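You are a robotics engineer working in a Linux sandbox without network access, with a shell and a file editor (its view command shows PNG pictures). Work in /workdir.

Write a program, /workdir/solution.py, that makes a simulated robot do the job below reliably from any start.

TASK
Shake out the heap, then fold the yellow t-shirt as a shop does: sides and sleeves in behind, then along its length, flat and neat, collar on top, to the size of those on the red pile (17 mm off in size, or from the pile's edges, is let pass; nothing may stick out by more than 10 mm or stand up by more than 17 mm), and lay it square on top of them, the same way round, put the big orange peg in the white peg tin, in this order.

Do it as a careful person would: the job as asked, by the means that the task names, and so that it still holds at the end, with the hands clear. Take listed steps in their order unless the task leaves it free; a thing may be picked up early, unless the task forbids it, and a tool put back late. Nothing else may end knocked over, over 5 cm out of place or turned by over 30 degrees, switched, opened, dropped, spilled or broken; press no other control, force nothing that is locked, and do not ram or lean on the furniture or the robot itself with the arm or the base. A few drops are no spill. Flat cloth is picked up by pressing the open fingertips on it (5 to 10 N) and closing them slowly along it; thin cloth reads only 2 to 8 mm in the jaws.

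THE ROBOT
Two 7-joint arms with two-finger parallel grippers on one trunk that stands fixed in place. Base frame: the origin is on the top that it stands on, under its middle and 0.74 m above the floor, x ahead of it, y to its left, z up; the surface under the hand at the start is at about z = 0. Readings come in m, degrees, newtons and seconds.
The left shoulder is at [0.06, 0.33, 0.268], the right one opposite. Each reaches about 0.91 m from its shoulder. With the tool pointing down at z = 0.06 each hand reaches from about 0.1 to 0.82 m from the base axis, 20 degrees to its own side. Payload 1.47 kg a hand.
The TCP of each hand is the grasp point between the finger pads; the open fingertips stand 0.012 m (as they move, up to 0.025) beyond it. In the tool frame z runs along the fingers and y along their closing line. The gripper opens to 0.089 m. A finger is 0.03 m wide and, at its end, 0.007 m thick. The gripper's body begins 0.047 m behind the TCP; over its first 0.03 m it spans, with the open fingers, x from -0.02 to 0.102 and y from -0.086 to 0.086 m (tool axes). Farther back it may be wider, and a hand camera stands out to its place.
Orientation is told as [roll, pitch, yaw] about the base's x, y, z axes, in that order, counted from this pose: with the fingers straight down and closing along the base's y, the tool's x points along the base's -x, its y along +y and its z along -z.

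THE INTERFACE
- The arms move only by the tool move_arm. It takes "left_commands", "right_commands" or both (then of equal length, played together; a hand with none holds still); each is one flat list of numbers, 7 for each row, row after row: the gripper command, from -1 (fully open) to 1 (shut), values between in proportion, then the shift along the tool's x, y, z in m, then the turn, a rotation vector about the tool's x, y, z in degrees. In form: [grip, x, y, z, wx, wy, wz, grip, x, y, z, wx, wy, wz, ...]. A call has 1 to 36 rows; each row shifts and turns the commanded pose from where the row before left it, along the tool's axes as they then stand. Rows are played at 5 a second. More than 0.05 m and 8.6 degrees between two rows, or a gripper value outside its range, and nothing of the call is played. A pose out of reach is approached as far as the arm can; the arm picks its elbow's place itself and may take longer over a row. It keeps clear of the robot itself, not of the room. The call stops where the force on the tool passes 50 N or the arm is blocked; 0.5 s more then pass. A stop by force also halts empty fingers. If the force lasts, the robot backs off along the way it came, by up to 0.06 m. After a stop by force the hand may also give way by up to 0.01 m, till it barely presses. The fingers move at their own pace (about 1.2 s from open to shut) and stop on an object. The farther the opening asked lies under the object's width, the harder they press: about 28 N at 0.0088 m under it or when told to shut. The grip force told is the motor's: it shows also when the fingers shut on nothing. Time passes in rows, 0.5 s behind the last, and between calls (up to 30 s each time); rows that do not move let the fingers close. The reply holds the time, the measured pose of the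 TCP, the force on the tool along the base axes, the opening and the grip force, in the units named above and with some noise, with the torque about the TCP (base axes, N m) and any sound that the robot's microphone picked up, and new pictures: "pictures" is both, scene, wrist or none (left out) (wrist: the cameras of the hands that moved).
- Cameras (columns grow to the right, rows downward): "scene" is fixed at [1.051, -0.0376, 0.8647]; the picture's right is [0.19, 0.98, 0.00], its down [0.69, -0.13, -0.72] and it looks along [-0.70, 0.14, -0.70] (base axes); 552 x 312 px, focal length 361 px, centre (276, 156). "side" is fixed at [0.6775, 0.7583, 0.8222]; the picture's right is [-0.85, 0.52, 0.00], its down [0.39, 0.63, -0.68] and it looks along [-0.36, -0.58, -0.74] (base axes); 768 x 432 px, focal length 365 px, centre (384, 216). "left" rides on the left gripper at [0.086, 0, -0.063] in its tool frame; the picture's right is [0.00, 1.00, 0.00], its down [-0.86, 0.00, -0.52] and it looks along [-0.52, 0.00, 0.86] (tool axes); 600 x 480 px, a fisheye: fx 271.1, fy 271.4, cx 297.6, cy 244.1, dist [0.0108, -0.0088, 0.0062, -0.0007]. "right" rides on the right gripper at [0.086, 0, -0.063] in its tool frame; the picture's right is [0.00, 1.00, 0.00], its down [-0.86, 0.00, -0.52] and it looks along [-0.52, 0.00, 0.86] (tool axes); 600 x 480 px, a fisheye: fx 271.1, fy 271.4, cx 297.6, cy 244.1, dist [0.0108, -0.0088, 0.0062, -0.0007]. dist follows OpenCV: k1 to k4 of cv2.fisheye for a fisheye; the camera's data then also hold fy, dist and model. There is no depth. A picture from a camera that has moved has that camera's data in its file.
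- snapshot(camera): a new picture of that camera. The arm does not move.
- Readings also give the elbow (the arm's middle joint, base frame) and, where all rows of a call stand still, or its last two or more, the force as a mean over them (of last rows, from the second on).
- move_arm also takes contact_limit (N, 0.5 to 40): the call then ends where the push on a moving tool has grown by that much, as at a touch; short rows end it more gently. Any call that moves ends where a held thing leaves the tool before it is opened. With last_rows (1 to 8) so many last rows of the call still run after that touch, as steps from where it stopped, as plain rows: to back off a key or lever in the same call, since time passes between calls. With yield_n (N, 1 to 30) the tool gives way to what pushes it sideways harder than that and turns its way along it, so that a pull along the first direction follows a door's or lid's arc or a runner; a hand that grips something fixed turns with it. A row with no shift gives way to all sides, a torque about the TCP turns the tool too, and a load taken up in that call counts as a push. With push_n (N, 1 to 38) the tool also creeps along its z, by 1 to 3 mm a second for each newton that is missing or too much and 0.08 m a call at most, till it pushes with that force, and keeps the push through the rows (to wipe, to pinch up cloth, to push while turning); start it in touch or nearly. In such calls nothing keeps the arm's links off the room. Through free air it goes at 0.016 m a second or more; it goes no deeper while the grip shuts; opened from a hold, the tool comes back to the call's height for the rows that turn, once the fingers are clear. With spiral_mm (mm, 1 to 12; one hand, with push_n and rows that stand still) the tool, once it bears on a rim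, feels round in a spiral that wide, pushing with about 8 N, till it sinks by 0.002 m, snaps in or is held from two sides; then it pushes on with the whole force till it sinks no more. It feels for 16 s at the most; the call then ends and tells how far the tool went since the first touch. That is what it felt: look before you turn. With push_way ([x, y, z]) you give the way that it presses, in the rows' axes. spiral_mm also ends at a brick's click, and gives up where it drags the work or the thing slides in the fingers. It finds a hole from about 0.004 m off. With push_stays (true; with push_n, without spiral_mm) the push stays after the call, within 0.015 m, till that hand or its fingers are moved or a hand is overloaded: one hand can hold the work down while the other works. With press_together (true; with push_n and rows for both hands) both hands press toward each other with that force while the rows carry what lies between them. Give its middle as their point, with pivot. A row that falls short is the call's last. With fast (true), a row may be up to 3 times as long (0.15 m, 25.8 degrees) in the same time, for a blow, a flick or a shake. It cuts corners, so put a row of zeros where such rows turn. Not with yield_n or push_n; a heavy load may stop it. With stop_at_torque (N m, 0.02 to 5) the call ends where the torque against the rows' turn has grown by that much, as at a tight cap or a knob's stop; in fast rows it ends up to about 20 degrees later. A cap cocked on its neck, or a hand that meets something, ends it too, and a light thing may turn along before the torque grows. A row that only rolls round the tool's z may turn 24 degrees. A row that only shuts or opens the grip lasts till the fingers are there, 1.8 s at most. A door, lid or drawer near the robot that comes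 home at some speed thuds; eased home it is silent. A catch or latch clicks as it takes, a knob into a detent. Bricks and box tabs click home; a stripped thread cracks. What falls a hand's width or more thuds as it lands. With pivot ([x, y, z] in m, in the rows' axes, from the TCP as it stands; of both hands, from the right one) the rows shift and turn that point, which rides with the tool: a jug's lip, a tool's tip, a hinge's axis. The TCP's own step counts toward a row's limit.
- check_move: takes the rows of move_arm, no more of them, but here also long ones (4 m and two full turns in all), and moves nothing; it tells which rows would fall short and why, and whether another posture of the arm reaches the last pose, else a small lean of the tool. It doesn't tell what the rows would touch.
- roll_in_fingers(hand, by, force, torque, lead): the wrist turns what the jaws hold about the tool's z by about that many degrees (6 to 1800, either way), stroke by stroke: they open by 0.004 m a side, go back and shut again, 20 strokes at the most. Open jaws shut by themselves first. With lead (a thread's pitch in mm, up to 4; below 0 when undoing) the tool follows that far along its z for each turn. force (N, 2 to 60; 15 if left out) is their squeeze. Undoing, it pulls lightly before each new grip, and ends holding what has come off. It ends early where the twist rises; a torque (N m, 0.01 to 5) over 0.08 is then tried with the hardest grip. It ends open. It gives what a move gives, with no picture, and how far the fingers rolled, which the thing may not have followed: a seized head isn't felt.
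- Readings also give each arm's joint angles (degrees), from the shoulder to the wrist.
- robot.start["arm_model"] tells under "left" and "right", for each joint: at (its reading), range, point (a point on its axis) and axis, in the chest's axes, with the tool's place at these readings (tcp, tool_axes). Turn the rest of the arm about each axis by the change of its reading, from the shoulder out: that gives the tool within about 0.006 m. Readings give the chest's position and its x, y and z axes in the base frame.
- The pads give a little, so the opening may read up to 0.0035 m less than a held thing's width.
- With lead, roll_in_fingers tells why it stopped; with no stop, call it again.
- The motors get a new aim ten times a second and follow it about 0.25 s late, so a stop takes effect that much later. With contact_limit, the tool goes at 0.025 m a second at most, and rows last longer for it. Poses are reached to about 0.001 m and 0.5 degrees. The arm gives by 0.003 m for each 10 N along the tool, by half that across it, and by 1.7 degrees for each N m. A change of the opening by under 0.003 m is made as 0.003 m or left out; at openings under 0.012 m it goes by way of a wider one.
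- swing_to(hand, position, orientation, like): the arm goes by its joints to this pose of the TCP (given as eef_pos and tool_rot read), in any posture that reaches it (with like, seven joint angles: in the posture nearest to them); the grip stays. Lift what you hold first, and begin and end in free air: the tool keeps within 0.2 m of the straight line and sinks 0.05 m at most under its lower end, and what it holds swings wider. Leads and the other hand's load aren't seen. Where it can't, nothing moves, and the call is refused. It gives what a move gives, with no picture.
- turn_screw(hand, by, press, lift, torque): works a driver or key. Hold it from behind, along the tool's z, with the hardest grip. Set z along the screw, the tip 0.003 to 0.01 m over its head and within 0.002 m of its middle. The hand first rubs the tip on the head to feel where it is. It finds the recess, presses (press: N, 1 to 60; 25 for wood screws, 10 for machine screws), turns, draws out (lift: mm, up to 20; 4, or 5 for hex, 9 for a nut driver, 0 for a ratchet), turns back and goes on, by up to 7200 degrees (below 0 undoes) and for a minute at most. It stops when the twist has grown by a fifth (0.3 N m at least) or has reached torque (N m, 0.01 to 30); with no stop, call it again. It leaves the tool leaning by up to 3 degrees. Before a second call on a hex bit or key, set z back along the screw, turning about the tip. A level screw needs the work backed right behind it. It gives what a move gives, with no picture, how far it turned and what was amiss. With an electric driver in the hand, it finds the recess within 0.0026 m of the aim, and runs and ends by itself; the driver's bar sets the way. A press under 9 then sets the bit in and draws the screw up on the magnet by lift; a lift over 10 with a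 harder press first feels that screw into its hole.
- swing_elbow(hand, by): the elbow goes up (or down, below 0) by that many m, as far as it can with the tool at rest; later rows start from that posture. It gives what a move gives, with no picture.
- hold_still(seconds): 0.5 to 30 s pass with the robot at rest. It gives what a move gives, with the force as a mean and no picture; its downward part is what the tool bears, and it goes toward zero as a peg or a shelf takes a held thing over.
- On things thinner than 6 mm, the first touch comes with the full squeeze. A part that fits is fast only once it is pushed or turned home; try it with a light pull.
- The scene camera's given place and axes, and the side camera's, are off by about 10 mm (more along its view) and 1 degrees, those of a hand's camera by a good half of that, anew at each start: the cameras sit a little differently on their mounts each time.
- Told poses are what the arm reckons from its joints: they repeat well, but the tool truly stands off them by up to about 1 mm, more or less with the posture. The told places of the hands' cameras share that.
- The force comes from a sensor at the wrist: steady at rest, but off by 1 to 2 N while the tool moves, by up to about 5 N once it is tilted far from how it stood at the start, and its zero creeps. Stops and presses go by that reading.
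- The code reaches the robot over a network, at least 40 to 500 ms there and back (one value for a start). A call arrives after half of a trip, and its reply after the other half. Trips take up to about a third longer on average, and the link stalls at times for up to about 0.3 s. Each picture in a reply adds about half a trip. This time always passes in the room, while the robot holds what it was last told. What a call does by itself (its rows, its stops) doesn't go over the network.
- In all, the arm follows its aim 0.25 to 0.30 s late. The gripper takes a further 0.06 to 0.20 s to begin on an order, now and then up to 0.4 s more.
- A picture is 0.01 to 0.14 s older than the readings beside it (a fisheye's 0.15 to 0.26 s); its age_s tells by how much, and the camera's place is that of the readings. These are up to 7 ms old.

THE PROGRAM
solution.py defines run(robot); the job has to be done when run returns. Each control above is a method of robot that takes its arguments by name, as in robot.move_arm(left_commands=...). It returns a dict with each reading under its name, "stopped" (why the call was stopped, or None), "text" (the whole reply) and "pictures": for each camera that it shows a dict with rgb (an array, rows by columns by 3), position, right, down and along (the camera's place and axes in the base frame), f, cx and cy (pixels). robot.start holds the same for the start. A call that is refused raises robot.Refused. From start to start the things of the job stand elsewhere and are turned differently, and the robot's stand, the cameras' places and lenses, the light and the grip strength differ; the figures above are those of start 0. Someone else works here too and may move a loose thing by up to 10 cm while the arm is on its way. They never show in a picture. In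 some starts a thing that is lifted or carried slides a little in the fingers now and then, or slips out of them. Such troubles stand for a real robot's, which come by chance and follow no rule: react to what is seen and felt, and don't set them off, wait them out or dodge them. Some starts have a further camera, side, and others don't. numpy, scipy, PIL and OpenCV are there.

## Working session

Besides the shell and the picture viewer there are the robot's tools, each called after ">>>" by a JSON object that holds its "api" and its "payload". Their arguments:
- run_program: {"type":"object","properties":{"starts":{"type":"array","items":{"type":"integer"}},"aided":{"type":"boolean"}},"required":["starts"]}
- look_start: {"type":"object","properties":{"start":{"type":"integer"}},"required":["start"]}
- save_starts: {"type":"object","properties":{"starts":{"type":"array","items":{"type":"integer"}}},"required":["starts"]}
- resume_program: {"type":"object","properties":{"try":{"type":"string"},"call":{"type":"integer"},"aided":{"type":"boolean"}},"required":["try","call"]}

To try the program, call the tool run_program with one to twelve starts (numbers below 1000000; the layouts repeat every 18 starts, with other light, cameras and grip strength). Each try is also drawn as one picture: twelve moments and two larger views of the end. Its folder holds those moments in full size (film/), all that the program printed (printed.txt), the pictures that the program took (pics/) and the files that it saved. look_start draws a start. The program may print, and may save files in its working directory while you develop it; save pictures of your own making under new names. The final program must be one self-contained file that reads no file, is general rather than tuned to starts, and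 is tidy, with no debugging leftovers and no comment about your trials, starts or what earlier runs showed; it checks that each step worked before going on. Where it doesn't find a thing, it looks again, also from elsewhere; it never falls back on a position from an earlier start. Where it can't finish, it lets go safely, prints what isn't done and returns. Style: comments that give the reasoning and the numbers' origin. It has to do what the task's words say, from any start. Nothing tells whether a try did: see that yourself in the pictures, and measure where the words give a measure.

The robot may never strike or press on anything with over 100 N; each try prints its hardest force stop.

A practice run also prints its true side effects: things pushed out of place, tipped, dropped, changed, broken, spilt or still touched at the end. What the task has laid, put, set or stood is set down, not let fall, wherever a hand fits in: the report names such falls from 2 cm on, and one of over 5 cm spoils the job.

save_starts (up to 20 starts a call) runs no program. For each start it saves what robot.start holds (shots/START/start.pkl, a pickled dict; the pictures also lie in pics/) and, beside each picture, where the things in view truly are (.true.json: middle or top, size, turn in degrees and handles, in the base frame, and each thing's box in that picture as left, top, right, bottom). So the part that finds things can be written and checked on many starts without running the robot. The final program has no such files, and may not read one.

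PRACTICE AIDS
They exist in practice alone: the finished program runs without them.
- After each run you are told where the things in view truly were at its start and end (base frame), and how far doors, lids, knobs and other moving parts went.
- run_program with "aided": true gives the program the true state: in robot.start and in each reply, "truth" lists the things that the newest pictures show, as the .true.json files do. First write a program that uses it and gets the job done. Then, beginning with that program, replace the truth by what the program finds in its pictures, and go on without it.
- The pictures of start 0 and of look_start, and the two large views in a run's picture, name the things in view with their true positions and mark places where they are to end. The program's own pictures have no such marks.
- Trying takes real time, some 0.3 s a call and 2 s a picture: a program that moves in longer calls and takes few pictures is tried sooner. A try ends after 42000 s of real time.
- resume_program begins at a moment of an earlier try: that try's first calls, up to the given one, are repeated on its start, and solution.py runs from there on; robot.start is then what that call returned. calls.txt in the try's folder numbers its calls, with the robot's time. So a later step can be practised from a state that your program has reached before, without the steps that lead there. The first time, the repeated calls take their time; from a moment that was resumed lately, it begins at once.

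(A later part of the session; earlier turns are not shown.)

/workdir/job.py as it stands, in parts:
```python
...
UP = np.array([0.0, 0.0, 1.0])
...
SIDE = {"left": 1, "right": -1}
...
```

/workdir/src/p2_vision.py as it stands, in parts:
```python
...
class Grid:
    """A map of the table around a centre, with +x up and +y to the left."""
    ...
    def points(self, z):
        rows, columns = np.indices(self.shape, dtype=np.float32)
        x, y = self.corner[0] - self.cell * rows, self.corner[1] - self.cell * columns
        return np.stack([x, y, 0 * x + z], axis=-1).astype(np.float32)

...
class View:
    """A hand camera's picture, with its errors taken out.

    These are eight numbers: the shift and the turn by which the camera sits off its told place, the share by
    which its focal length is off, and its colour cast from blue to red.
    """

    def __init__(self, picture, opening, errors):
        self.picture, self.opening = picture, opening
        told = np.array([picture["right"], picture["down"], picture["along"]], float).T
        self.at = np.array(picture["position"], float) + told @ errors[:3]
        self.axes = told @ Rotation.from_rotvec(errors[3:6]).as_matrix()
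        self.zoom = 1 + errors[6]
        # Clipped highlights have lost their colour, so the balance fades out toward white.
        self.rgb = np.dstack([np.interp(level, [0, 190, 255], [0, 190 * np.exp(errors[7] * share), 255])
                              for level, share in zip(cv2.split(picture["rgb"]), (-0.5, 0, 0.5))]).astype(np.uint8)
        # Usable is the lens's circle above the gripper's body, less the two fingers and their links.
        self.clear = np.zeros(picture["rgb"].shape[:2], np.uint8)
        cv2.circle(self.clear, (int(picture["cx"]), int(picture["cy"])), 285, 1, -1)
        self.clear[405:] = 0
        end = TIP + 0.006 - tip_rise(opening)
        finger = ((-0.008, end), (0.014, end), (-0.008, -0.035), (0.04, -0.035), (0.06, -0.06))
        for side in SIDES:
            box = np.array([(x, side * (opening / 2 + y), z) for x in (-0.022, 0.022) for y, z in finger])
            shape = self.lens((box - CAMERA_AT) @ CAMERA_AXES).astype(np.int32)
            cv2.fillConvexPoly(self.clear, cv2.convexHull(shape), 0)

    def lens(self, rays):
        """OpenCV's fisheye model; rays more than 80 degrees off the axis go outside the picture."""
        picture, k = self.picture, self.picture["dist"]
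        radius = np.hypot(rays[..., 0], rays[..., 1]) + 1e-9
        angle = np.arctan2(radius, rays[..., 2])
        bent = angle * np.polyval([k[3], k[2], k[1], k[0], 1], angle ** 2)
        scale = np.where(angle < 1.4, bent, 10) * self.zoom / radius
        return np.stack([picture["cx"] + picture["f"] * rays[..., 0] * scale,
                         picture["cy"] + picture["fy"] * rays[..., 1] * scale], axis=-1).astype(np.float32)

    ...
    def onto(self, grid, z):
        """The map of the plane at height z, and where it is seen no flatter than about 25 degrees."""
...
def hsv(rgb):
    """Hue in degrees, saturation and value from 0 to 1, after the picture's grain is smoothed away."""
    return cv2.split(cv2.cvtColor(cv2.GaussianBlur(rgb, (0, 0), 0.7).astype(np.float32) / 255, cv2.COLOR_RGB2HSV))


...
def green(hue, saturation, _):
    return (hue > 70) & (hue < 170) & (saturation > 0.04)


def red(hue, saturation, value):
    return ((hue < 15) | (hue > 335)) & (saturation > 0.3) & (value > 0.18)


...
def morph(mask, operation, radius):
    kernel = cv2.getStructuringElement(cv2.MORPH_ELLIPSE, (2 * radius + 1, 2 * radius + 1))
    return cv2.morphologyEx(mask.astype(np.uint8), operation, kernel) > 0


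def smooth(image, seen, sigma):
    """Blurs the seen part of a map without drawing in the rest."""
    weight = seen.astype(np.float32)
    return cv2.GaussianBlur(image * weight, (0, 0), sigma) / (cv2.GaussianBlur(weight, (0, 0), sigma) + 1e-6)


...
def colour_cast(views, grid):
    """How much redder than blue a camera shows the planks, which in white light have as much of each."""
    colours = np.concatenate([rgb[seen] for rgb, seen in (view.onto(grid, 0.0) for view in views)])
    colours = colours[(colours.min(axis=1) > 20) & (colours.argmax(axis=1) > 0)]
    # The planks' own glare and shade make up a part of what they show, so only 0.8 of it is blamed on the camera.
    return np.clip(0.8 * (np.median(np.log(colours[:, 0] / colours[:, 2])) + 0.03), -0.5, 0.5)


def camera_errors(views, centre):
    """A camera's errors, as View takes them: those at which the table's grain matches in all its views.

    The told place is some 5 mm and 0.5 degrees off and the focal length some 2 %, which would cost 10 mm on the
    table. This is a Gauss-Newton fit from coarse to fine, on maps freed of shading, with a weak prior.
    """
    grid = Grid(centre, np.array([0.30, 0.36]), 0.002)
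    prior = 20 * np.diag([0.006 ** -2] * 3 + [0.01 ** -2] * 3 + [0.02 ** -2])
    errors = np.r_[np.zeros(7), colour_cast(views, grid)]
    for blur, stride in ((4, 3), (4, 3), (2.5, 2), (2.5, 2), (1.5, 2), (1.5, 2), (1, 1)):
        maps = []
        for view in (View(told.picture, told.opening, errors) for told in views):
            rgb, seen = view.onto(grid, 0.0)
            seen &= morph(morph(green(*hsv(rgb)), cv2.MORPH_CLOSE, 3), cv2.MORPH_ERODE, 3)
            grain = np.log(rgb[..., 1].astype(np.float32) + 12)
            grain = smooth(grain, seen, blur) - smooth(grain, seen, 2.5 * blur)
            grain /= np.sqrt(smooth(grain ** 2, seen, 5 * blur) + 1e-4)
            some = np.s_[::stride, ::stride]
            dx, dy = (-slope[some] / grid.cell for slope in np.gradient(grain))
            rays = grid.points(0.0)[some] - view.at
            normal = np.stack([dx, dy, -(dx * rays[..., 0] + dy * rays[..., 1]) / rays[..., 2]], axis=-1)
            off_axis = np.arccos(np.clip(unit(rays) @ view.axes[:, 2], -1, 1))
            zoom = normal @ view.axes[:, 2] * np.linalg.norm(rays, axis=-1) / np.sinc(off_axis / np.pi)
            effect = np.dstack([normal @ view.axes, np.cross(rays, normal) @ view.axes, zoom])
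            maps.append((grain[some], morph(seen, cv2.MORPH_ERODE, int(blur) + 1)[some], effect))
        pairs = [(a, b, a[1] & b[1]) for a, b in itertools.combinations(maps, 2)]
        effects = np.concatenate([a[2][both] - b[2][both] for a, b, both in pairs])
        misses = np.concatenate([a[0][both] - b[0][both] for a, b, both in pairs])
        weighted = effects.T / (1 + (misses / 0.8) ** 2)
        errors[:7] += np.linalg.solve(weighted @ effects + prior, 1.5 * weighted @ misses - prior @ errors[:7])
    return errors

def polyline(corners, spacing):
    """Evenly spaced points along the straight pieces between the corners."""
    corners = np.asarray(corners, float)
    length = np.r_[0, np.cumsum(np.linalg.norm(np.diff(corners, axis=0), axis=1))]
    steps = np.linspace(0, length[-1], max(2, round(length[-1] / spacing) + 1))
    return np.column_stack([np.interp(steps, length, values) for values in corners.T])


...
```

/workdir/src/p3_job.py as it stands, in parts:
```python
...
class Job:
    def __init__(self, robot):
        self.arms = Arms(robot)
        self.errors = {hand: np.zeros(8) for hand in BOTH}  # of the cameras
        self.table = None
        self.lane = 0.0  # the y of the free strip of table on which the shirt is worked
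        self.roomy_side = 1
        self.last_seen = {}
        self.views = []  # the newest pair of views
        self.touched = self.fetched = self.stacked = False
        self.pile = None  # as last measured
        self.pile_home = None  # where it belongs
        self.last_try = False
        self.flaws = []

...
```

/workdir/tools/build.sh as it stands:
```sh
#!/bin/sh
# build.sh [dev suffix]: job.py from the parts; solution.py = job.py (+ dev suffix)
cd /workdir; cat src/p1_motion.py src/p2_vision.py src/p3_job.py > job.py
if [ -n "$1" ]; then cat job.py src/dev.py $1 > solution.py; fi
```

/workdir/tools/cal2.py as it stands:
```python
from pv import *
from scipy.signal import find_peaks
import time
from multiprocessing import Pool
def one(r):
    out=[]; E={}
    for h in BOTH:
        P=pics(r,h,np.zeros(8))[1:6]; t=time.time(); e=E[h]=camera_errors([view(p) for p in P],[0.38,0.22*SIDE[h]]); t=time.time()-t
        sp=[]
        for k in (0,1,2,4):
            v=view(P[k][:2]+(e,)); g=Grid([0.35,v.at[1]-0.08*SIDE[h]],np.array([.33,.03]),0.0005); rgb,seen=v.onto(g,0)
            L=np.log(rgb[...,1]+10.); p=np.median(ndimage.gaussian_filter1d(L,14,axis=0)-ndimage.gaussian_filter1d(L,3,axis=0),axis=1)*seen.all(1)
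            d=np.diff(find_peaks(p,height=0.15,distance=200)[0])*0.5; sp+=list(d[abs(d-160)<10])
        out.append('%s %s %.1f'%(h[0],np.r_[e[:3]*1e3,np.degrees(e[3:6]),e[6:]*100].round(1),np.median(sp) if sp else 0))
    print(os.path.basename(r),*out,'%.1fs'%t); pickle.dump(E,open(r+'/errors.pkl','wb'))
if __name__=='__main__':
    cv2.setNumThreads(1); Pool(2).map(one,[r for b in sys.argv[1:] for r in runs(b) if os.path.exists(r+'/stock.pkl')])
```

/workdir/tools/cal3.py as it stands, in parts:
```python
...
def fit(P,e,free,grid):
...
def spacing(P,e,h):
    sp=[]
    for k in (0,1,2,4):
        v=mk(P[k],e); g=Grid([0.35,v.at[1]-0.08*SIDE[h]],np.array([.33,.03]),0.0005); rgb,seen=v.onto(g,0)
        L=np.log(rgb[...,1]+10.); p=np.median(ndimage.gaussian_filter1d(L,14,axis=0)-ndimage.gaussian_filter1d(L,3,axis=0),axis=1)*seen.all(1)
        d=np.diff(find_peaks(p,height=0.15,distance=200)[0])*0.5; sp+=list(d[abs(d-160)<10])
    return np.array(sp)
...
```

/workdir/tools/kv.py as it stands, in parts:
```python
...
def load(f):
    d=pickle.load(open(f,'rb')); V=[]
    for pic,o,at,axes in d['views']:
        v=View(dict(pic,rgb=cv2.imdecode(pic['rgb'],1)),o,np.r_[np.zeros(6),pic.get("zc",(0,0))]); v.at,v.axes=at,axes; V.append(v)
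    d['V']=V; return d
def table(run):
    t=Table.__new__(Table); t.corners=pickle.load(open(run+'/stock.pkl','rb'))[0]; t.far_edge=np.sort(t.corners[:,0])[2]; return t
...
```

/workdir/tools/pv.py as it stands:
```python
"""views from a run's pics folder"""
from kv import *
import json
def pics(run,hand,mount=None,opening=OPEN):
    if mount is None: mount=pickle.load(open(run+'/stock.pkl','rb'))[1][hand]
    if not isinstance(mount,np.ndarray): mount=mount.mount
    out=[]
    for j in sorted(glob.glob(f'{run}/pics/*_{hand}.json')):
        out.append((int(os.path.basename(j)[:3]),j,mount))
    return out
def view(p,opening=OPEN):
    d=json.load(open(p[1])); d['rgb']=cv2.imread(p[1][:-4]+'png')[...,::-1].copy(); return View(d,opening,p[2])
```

```bash
cd /workdir/tools; cat > /tmp/c.py <<'E'
import sys; sys.path.insert(0,'/workdir/tools')
from cal3 import *
for r,h,zs in (('023_start115','right',(5,10,15,20,25)),('022_start15','right',(-10,-15,-20,-25,-30))):
    r='/workdir/runs/'+r; P=pics(r,h)[1:6]; e=np.r_[P[0][2],np.zeros(5)]; grid=Grid([0.38,0.22*SIDE[h]],np.array([.3,.36]),.002)
    for z in zs:
      for free in ([],[6]):
        e[2]=z/1e3; e2,c=fit(P,e,[0,1,3,4,5]+free,grid); print(free,np.r_[e2[:3]*1e3,np.degrees(e2[3:6]),e2[6:7]*100].round(1),'%.4f'%c,np.median(spacing(P,e2,h)))
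E
time python3 /tmp/c.py
```

```text
[] [-1.  -5.3  5.   0.   0.2 -0.8  0. ] 0.3850 165.5
[6] [-1.  -5.   5.   0.1  0.2 -0.7  0.5] 0.3750 164.5
[] [-0.9 -5.1 10.   0.1  0.2 -0.7  0. ] 0.3545 163.5
[6] [-0.8 -5.  10.   0.2  0.2 -0.6  0.3] 0.3504 163.0
[] [-0.6 -5.1 15.   0.2  0.1 -0.5  0. ] 0.3364 161.5
[6] [-0.5 -5.1 15.   0.2  0.1 -0.5  0.1] 0.3363 161.0
[] [-0.1 -5.5 20.   0.2  0.1 -0.4  0. ] 0.3383 159.0
[6] [-0.2 -5.4 20.   0.2  0.1 -0.5 -0.2] 0.3364 159.5
[] [ 0.1 -5.6 25.   0.3  0.1 -0.4  0. ] 0.3638 157.0
[6] [ 0.1 -5.8 25.   0.2  0.1 -0.5 -0.6] 0.3541 158.0
[] [ -0.9  -3.4 -10.    0.2  -0.2  -0.1   0. ] 0.2914 154.5
[6] [ -1.   -3.6 -10.    0.2  -0.2  -0.1  -0.4] 0.2890 155.25
[] [ -1.3  -3.5 -15.    0.1  -0.2  -0.1   0. ] 0.2777 156.5
[6] [ -1.4  -3.5 -15.    0.1  -0.1  -0.1  -0.1] 0.2778 157.0
[] [ -1.5  -3.7 -20.    0.   -0.1  -0.2   0. ] 0.2767 158.75
[6] [ -1.5  -3.7 -20.    0.   -0.1  -0.2   0.2] 0.2755 158.5
[] [ -1.6  -4.  -25.   -0.1  -0.1  -0.3   0. ] 0.2895 161.0
[6] [ -1.5  -3.8 -25.   -0.   -0.1  -0.3   0.5] 0.2820 160.0
[] [ -1.9  -4.1 -30.   -0.2  -0.1  -0.4   0. ] 0.3179 163.0
[6] [ -1.8  -3.9 -30.   -0.1  -0.1  -0.3   0.7] 0.3011 161.75
real	2m53.313s
user	3m5.061s
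sys	0m6.248s
```

```bash
cd /workdir; python3 - <<'E'
p='src/p2_vision.py'; s=open(p).read()
s=s.replace('''    These are eight numbers: the shift and the turn by which the camera sits off its told place, the share by
    which its focal length is off, and its colour cast from blue to red.
''','''    They are seven numbers: the shift and the turn by which the camera sits off its told place, and its red cast.
''').replace("        self.zoom = 1 + errors[6]\n","").replace("errors[7] * share","errors[6] * share").replace(" * self.zoom / radius"," / radius")
a=s.index('def camera_errors'); b=s.index('def polyline')
s=s[:a]+'''def camera_errors(views, centre):
    """A camera's errors, as View takes them: those at which the table's grain matches in all its views.

    The told place is some 5 mm and 0.5 degrees off, and twice as far along the view, which would cost 10 mm on
    the table. This is a Gauss-Newton fit from coarse to fine, on maps freed of shading, with a weak prior.
    """
    grid = Grid(centre, np.array([0.30, 0.36]), 0.002)
    prior = 10 * np.diag(np.array([0.005, 0.005, 0.012, 0.01, 0.01, 0.01]) ** -2)
    errors = np.r_[np.zeros(6), colour_cast(views, grid)]
    for blur, stride in ((4, 3), (4, 3), (2.5, 2), (2.5, 2), (1.5, 2), (1.5, 2), (1, 2), (1, 1)):
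        maps = [grain_map(View(view.picture, view.opening, errors), grid, blur, stride) for view in views]
        effects, misses = [], []
        for (seen, grain, slope, drift), (seen2, grain2, slope2, drift2) in itertools.combinations(maps, 2):
            both = seen & seen2
            effects.append(np.einsum("ni,nik->nk", (slope + slope2)[both] / 2, (drift - drift2)[both]))
            misses.append((grain - grain2)[both])
        effects, misses = np.concatenate(effects), np.concatenate(misses)
        weighted = effects.T / (1 + (misses / 0.8) ** 2)
        errors[:6] += np.linalg.solve(weighted @ effects + prior, 1.5 * weighted @ misses - prior @ errors[:6])
    return errors


'''+s[b:]
s=s.replace('''def camera_errors''','''def grain_map(view, grid, blur, stride):
    """Where a view shows the planks, their grain, its slope, and how it drifts as the camera shifts and turns."""
    rgb, seen = view.onto(grid, 0.0)
    seen &= morph(morph(green(*hsv(rgb)), cv2.MORPH_CLOSE, 3), cv2.MORPH_ERODE, 3)
    grain = np.log(rgb[..., 1].astype(np.float32) + 12)
    grain = smooth(grain, seen, blur) - smooth(grain, seen, 2.5 * blur)
    grain /= np.sqrt(smooth(grain ** 2, seen, 5 * blur) + 1e-4)
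    slope = -np.dstack(np.gradient(grain)) / grid.cell
    some = np.s_[::stride, ::stride]
    rays = grid.points(0.0)[some][..., None, :] - view.at
    normals = np.eye(3)[:2] - UP * np.swapaxes(rays[..., :2] / rays[..., 2:], -1, -2)
    drift = np.concatenate([normals @ view.axes, np.cross(rays, normals) @ view.axes], axis=-1)
    return morph(seen, cv2.MORPH_ERODE, int(blur) + 1)[some], grain[some], slope[some], drift


def camera_errors''')
open(p,'w').write(s)
E
sed -i 's/np.zeros(8) for hand/np.zeros(7) for hand/' src/p3_job.py; sh tools/build.sh; cd tools; sed -i 's/np.r_\[np.zeros(6),pic.get("zc",(0,0))\]/np.r_[np.zeros(6),pic.get("cast",0)]/' kv.py; sed -i 's/np.zeros(8)/np.zeros(7)/' cal2.py; OMP_NUM_THREADS=1 python3 cal2.py 022 023 | sort
```

```text
022_start0 l [-2.7 -0.8 -3.6  0.2 -0.4  0.8  9.5] 160.2 r [-0.2  0.1  0.7  0.5 -0.2 -0.2 13.1] 159.0 1.5s
022_start1 l [ 3.2 -1.7 -8.1 -0.6 -0.8  0.8  0.5] 160.0 r [  0.5   3.  -11.8  -0.2  -0.9   0.2  -0.1] 160.0 1.6s
022_start10 l [-2.9 -2.2 13.5  0.2  0.6  0.1 -7.4] 160.0 r [ 1.7  5.5  2.5  0.4 -0.6  0.2 -6.5] 160.0 1.5s
022_start11 l [ -0.2   0.5 -21.8   0.2  -0.2   0.   -4.8] 0.0 r [ 0.7 -1.3  6.   0.6  0.6 -0.3 -6.7] 158.2 1.6s
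022_start12 l [-2.1  4.7 -2.4 -0.2 -0.5 -0.2  0.3] 0.0 r [ 0.1 -1.5 -5.9  0.4 -0.3 -0.1 -4.6] 159.5 1.5s
022_start13 l [-2.   6.   6.3  0.1 -0.3  0.2 -3. ] 0.0 r [-5.7 -5.6 -2.8 -0.3  0.5 -0.  -1.6] 159.0 1.6s
022_start14 l [-1.   7.8 -7.3 -0.2 -0.4  0.1  4.6] 159.5 r [ 1.5  3.8  7.1  0.3 -0.1 -0.1  4. ] 159.5 1.5s
022_start15 l [ 2.   0.5 -5.2  0.3  0.3  0.3  1. ] 159.5 r [ -1.6  -2.7 -20.7   0.1  -0.1  -0.7   6.6] 159.2 1.5s
022_start17 l [  4.7  -3.6  -2.4  -0.7  -0.    1.  -13.2] 160.5 r [ -0.5   1.2  -0.9  -0.    0.6  -0.7 -11.5] 160.5 1.5s
022_start3 l [ 4.3  1.6  2.1  0.   0.1 -0.6  9.9] 160.0 r [ -1.3   4.1 -16.   -0.2   0.6  -0.1   9.5] 160.0 1.5s
022_start6 l [-1.2  7.   4.7 -0.  -0.   0.2 -6.6] 159.0 r [-2.4 -3.6 17.  -0.2 -0.2 -0.3 -1.5] 159.5 1.6s
022_start8 l [ 4.1  8.3  7.4 -0.3 -0.6 -0.1 10.5] 161.0 r [ 1.7  4.3  3.8  0.2 -0.4 -0.1  6.4] 160.0 1.6s
023_start108 l [-1.8  8.4  4.2  0.  -0.5  0.7 -3.4] 160.5 r [ 0.2 -7.6 -2.3  0.1  0.2  0.2 -0.9] 159.5 1.4s
023_start110 l [-2.1  2.3 -2.6  0.  -0.2  0.   8. ] 159.5 r [ 1.6 -5.2  1.   0.1  0.   0.1 -0.2] 159.8 1.4s
023_start112 l [ -3.7   6.4 -10.8   0.1   0.1   0.6  -4.7] 160.0 r [ -2.5  -5.3   2.1   0.4  -0.1  -1.1 -27.9] 160.0 1.5s
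023_start113 l [ 1.   2.8 -0.8 -0.8 -0.2 -0.1 -3.3] 159.5 r [-3.9 -1.5 -2.8 -0.4 -0.2 -0.5 -7.9] 160.0 1.3s
023_start114 l [ 4.2 -2.9 -1.5 -0.2 -0.3  0.4  7.1] 160.0 r [-0.2 -2.3 -0.4  0.4  0.6 -0.1 -2. ] 160.5 1.4s
023_start115 l [-2.6  1.4  8.5  0.6 -0.1  0.  -2.8] 160.0 r [-0.3 -5.5 16.4  0.2  0.1 -0.3 -1.9] 160.5 1.5s
023_start117 l [-2.7  3.8  9.   0.6 -0.3  0.1 12.6] 160.0 r [ 3.8 -0.1  9.5  0.1 -0.2 -0.1  4.2] 160.0 1.5s
023_start118 l [ 3.6  5.9  3.8  0.4  0.7 -0.1  0.6] 159.5 r [ 2.8  1.2  0.6 -0.5 -0.   0.4 -3.9] 0.0 1.4s
023_start119 l [ 3.8 -4.  -0.2 -0.1  0.5  0.7  7.1] 0.0 r [  4.8  -1.4 -13.7   0.1   0.2  -0.2   6.5] 160.5 1.6s
023_start121 l [ 4.2 -0.4  5.8 -0.5  0.  -0.3 10. ] 0.0 r [-4.9 -2.8 -2.4  0.2 -0.4  1.1  4.3] 160.0 1.5s
023_start124 l [ 5.2  5.4 14.   0.1 -0.3 -0.2 -5.1] 160.0 r [-1.1 -2.8  4.8 -0.3 -0.2  0.   4.1] 159.5 1.5s
023_start125 l [ 1.8  2.8 -2.3  0.4 -0.7 -0.2 -3. ] 160.0 r [ 2.8  3.5  2.6 -0.2 -0.1 -0.2 -8.1] 160.5 1.4s
```

```bash
cd /workdir; ls; ls src exp tools; wc -l src/* job.py; cat tools/build.sh
```

```text
__pycache__
base.py
exp
job.py
old
pics
runs
shots
solution.py
src
start0
tools
view
vis.py
exp:
dry.py
e005.py
e011.py
e013.py
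e014.py
e015.py
e016.py
e017.py
e018.py
e019.py
e020.py
e021.py
e022.py
e023.py
reach.py
stereo.py

src:
dev.py
p1_motion.py
p2_vision.py
p3_job.py

tools:
bleach.py
bleach2.py
bleach3.py
bleach4.py
build.sh
cal2.py
cal3.py
chk.py
data.py
edges.py
ext.py
geo.py
hem2.py
hem3.py
hem4.py
hm.py
hs.py
kv.py
layouts.py
m1.py
mock.py
mock2.py
mock3.py
mock4.py
mock5.py
montage.py
pv.py
stage.py
states.py
tin2.py
tv.py
    53 src/dev.py
   313 src/p1_motion.py
   441 src/p2_vision.py
   632 src/p3_job.py
  1386 job.py
  2825 total
#!/bin/sh
# build.sh [dev suffix]: job.py from the parts; solution.py = job.py (+ dev suffix)
cd /workdir; cat src/p1_motion.py src/p2_vision.py src/p3_job.py > job.py
if [ -n "$1" ]; then cat job.py src/dev.py $1 > solution.py; fi
```

```bash
cd /workdir; cat src/p1_motion.py
```

```text
"""Shake out a heaped t-shirt, fold it as a shop does, lay it on the red pile, put the peg in its tin.

Only the two hand cameras are used, since washing hangs in front of the fixed one. Lengths are in m and
angles in degrees, in the base frame, where the table top is z = 0.
"""
import contextlib
import itertools

import cv2
import numpy as np
from scipy import ndimage
from scipy.spatial import cKDTree
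from scipy.spatial.transform import Rotation

UP = np.array([0.0, 0.0, 1.0])
BOTH = ("left", "right")
SIDE = {"left": 1, "right": -1}
SIDES = np.array([1.0, -1.0])


class Setback(Exception):
    """A step did not come off. The hands let go, and the work goes on from a new look."""


def unit(v):
    return v / (np.linalg.norm(v, axis=-1, keepdims=True) + 1e-12)


def flat(v):
    """Points or directions of two or three numbers, laid into the table's plane."""
    v = np.asarray(v, float)
    return np.concatenate([v[..., :2], np.zeros(v.shape[:-1] + (1,))], axis=-1)


def heading(angle):
    angle = np.radians(angle)
    return np.stack([np.cos(angle), np.sin(angle), 0 * angle], axis=-1)


def azimuth(v):
    return np.degrees(np.arctan2(v[..., 1], v[..., 0]))


def wrap(angle, period=360):
    return (angle + period / 2) % period - period / 2


def angle_between(a, b):
    return abs(wrap(azimuth(a) - azimuth(b)))


def column(values):
    """One number for each hand, shaped so that it scales one vector for each hand."""
    return np.reshape(values, (-1, 1))


# ---------------------------------------------------------------------------------------------------------
# Moving. A pose is seven numbers: the place of the shut fingertips, the yaw (the azimuth of the hand's camera
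# side), the lean (a level vector, as long as the angle by which the fingers point that way), and the gap.
# ---------------------------------------------------------------------------------------------------------

OPEN = 0.089          # the widest gap of the fingers
FINGER_WIDTH = 0.029
TIP = 0.0245          # shut fingertips stand this far beyond the TCP
WRIST = 0.27          # from the TCP back to the wrist, by the arm's model
WRIST_OFFSET = 0.076  # the model's sideways step from the wrist to the forearm
SPAN = (0.145, 0.638)  # from shoulder to forearm's end, a little inside what the elbow's range allows
WRIST_TURN = 160      # the last joint turns 170 degrees either way from the arm's azimuth; 10 are kept in hand
ROW_SHIFT, ROW_TURN = 0.049, 8.5
ROWS_A_CALL = 14
SHOULDER = {hand: np.array([0.06, 0.33 * SIDE[hand], 0.268]) for hand in BOTH}
HAND_DOWN = np.diag([-1.0, 1.0, -1.0])  # the tool's axes at roll, pitch and yaw 0


def tip_rise(gap):
    """How much higher than shut ones the fingertips stand at this gap: they swing on links of 0.055 m."""
    return TIP + 0.030 - np.sqrt(0.055 ** 2 - (gap / 2 - 0.009) ** 2)


def tool_axes(yaw, lean):
    upright = np.column_stack([heading(yaw), np.cross(-UP, heading(yaw)), -UP])
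    return Rotation.from_rotvec(np.cross(-UP, lean), degrees=True).as_matrix() @ upright


def span(hand, tip, lean):
    """How far the arm is stretched, from the shoulder to the forearm's end, when the fingertips are at `tip`."""
    fingers = tool_axes(0.0, lean)[:, 2]
    wrist = tip - (TIP + WRIST) * fingers - SHOULDER[hand]
    along = wrist @ fingers
    return np.hypot(np.linalg.norm(wrist - along * fingers) - WRIST_OFFSET, along)


def tool_frame(hand, pose):
    """The TCP and the axes for a pose; the hand leans out or in as far as it must to reach it."""
    tip, lean = pose[:3], flat(pose[4:6])
    outward = unit(flat(tip - SHOULDER[hand]))
    for _ in range(100):
        stretch = span(hand, tip, lean)
        if SPAN[0] < stretch < SPAN[1]:
            break
        lean = lean + outward * (0.5 if stretch >= SPAN[1] else -0.5)
    axes = tool_axes(pose[3], lean)
    return tip - TIP * axes[:, 2], axes


def stance(hand, edge, inward):
    """The line along which to pinch an edge, and the lean that it takes to reach it.

    A lean along that line would lift one finger off the table, so the hand leans square to it, and the line
    is turned by up to 30 degrees if that helps. The pinch starts 3 and ends 7 degrees aslant by itself.
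    """
    choices = itertools.product((0, -15, 15, -30, 30), range(-35, 36, 5))
    for skew, angle in sorted(choices, key=lambda choice: abs(choice[0]) / 2 + abs(choice[1])):
        line = heading(azimuth(inward) + skew)
        lean = angle * np.cross(UP, line)
        if all(SPAN[0] < span(hand, edge + line * inside, lean + line * aslant) < SPAN[1]
               for inside, aslant in ((0.006, 3), (0.02, 7))):
            return line, lean
    return inward, 0 * UP


def row_between(old, new):
    """The shift and the turn, in the old frame's axes, that lead from one tool frame to the next."""
    turn = Rotation.from_matrix(old[1].T @ new[1]).as_rotvec(degrees=True)
    return old[1].T @ (new[0] - old[0]), turn


def within_turn(hand, place, yaw):
    """The nearest yaw that the last joint can give at this place."""
    arm = azimuth(place - SHOULDER[hand])
    return np.clip(yaw, arm - WRIST_TURN, arm + WRIST_TURN)


class Arms:
    """The robot with its newest readings."""

    def __init__(self, robot):
        self.robot = robot
        self.reading = dict(robot.start)
        self.gap = {hand: OPEN for hand in BOTH}
        self.lean = {hand: np.zeros(2) for hand in BOTH}  # as last asked for, without what reach added to it

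    def call(self, control, **arguments):
        try:
            reply = getattr(self.robot, control)(**arguments)
        except self.robot.Refused as refusal:
            self.reading.update(self.robot.hold_still(seconds=0.5))
            raise Setback(f"the robot refused a move: {refusal}") from refusal
        self.reading.update(reply)
        return reply

    def frame(self, hand):
        axes = Rotation.from_euler("xyz", self.reading[hand + "_tool_rot"], degrees=True).as_matrix()
        return np.array(self.reading[hand + "_eef_pos"], float), axes @ HAND_DOWN

    def pose(self, hand):
        tcp, axes = self.frame(hand)
        tip = tcp + TIP * axes[:, 2]
        lean = unit(flat(axes[:, 2])) * np.degrees(np.arccos(np.clip(-axes[2, 2], -1, 1)))
        upright = Rotation.from_rotvec(np.cross(UP, lean), degrees=True).as_matrix() @ axes
        arm = azimuth(tip - SHOULDER[hand])
        return np.r_[tip, arm + wrap(azimuth(upright[:, 0]) - arm), lean[:2], self.gap[hand]]

    def opening(self, hand):
        return self.reading[hand + "_opening"]

    def swing(self, hand, at, yaw, lean):
        """Goes by the joints into the plain elbow-up posture, from which the yaw has its whole range."""
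        tcp, axes = tool_frame(hand, np.r_[at, yaw, lean[:2]])
        arm = azimuth(tcp - SHOULDER[hand])
        like = [-SIDE[hand] * arm, -25, 0, 130, 0, 85, SIDE[hand] * (yaw - arm)]
        self.call("swing_to", hand=hand, position=tcp.tolist(), like=[float(q) for q in like],
                  orientation=Rotation.from_matrix(axes @ HAND_DOWN).as_euler("xyz", degrees=True).tolist())

    def raise_elbow(self, hand):
        """The upper arm's roll wanders from move to move, till the shoulder locks or the elbows meet.

        This takes it back, and needs free air round the hand. If the robot refuses, the arm stays as it is.
        """
        if abs(self.reading[hand + "_joint angles"][2]) > 20:
            pose = self.pose(hand)
            with contextlib.suppress(Setback):
                self.swing(hand, pose[:3], pose[3], flat(pose[4:6]))

    def move(self, *hands):
        return Move(self, hands)


class Move:
    """A path for one hand, or for two in step. Each argument is one value for all of them or one for each."""

    def __init__(self, arms, hands):
        self.arms, self.hands = arms, hands
        self.lean = np.array([arms.lean[hand] for hand in hands])
        self.restart()

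    def restart(self):
        self.poses = [np.array([self.arms.pose(hand) for hand in self.hands])]
        self.frames = [[self.arms.frame(hand) for hand in self.hands]]

    @property
    def tip(self):
        return self.poses[-1][:, :3]

    @property
    def yaw(self):
        return self.poses[-1][:, 3]

    def to(self, at=None, yaw=None, lean=None, gap=None, rows=1, step=ROW_SHIFT):
        """Goes straight to a pose, in as many rows as the limits of a row ask for."""
        start, goal = self.poses[-1].copy(), self.poses[-1].copy()
        if at is not None:
            goal[:, :3] = at
        if yaw is not None:
            goal[:, 3] = yaw
        if lean is not None:
            self.lean[:] = lean[..., :2]
        if at is not None or lean is not None:
            goal[:, 4:6] = self.lean
        if gap is not None:
            start[:, 6] = goal[:, 6] = gap
        far = max(np.linalg.norm((goal - start)[:, :3], axis=1).max() / step,
                  np.abs(goal - start)[:, 3].max() / ROW_TURN)
        least = max(rows, int(np.ceil(far)))
        for rows in range(least, least + 40):
            poses = np.linspace(start, goal, rows + 1)[1:]
            frames = [[tool_frame(hand, pose) for hand, pose in zip(self.hands, row)] for row in poses]
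            steps = [row_between(old, new) for before, after in zip([self.frames[-1]] + frames, frames)
                     for old, new in zip(before, after)]
            if all(np.linalg.norm(shift) <= max(step, ROW_SHIFT) and np.linalg.norm(turn) <= ROW_TURN
                   for shift, turn in steps):
                self.poses += list(poses)
                self.frames += frames
                return self
        raise Setback("a place is out of reach")

    def by(self, shift, **options):
        return self.to(self.tip + shift, **options)

    def wait(self, rows=1):
        return self.to(rows=rows)

    def play(self, pictures="none", rows_a_call=ROWS_A_CALL, **options):
        """Plays the rows so far and returns the last reply; the path then goes on from where the hands are."""
        count = len(self.poses) - 1
        for part in np.array_split(np.arange(count), -(-count // rows_a_call)):
            commands = {}
            for k, hand in enumerate(self.hands):
                rows = [np.r_[(1 - 2 * self.poses[i + 1][k, 6] / OPEN,
                               *row_between(self.frames[i][k], self.frames[i + 1][k]))] for i in part]
                commands[hand + "_commands"] = np.concatenate(rows).tolist()
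                self.arms.gap[hand], self.arms.lean[hand] = self.poses[part[-1] + 1][k, 6], self.lean[k].copy()
            reply = self.arms.call("move_arm", pictures=pictures if part[-1] == count - 1 else "none",
                                   **commands, **options)
            if reply["stopped"] and "contact_limit" in options:
                break
            short = max(np.linalg.norm(self.arms.frame(hand)[0] - frame[0])
                        for hand, frame in zip(self.hands, self.frames[part[-1] + 1]))
            if reply["stopped"] or short > 0.02:
                raise Setback(reply["stopped"] or "a hand fell short of its place")
        self.restart()
        return reply

    def pinch(self, edge, inward, yaw, sideways, inside=0.024, above=0.06, heights=(0.0, 0.0)):
        """Takes a cloth's edge, one finger pressing it down at `inside` from the edge, the other beside it.

        The hand moves inward while it shuts: the inner finger stays put, and the outer one pushes the edge up
        against it. `heights` are the aims of the outer and the inner fingertip. The outer one has to skim the
        table, so that no layer slips under it, but pressed onto the bare wood it would jam as it slides.
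        """
        rise = heights[1] - heights[0]
        tilt = column(np.radians(np.linalg.norm(sideways, axis=-1)))

        def lean(gap):
            return sideways + inward * np.degrees(np.arcsin(rise / (max(gap, 0.01 + 1.5 * rise) + 0.007)))

        def lower(gap):
            return (UP * np.cos(tilt) - unit(sideways) * np.sin(tilt)) * tip_rise(max(0.02, gap))

        gap = inside + 0.012
        middle = edge + inward * (inside - gap / 2) + UP * (np.mean(heights) + FINGER_WIDTH / 2 * np.sin(tilt))
        self.to(middle + UP * above, yaw, lean(gap), gap).to(middle + UP * (0.016 + rise))
        self.to(middle - lower(gap), rows=2).wait()
        rows = round(gap / 0.012)
        for done in np.arange(1, rows + 1) / rows:
            self.to(middle + inward * 0.4 * gap * done - lower(gap * (1 - done + 1 / rows)), None, lean(gap * (1 - done)), 0)
        return self.wait()

    def fold_over(self, end, lean=0, turn=0):
        """Carries pinched cloth over to `end` on a tent-shaped way, on which the flap never pulls at its fold."""
        start, yaw, first = self.tip.copy(), self.yaw.copy(), flat(self.lean)
        half = np.linalg.norm(flat(end - start), axis=1, keepdims=True) / 2
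        rows = max(6, int(np.ceil(half.max() / 0.013)), int(np.abs(turn).max() / 7.5))
        for k in np.arange(1, rows + 1) / rows:
            s = (k + (1 - np.cos(np.pi * k)) / 2) / 2
            height = half * (0.375 * np.sqrt(max(0, 1 - (2 * s - 1) ** 2)) + 0.45 * (1 - abs(2 * s - 1)))
            self.to(start + (end - start) * s + UP * (height + 0.004 * (k < 1)), yaw + turn * k,
                    first * (1 - k) + unit(flat(start - end)) * lean * k)
        return self

    def release(self, way, gap=0.03):
        """Opens, and strokes the bit that stood between the fingers flat along `way` before it rises."""
        dip = gap / 2 * np.sin(np.radians(np.linalg.norm(self.lean, axis=1)))  # of a leaning hand's lower finger
        self.by(UP * column(dip), gap=gap).by(way * 0.012 + UP * 0.003).by(way * 0.012 + UP * 0.008)
        return self.by(way * 0.006 + UP * 0.02).by(UP * 0.045)

    def check_hold(self):
        """Shut fingers read 0 when empty and at least 2 mm on cloth."""
        for hand in self.hands:
            if self.arms.opening(hand) < 0.001:
                raise Setback(f"the {hand} hand holds nothing")
        return self
```

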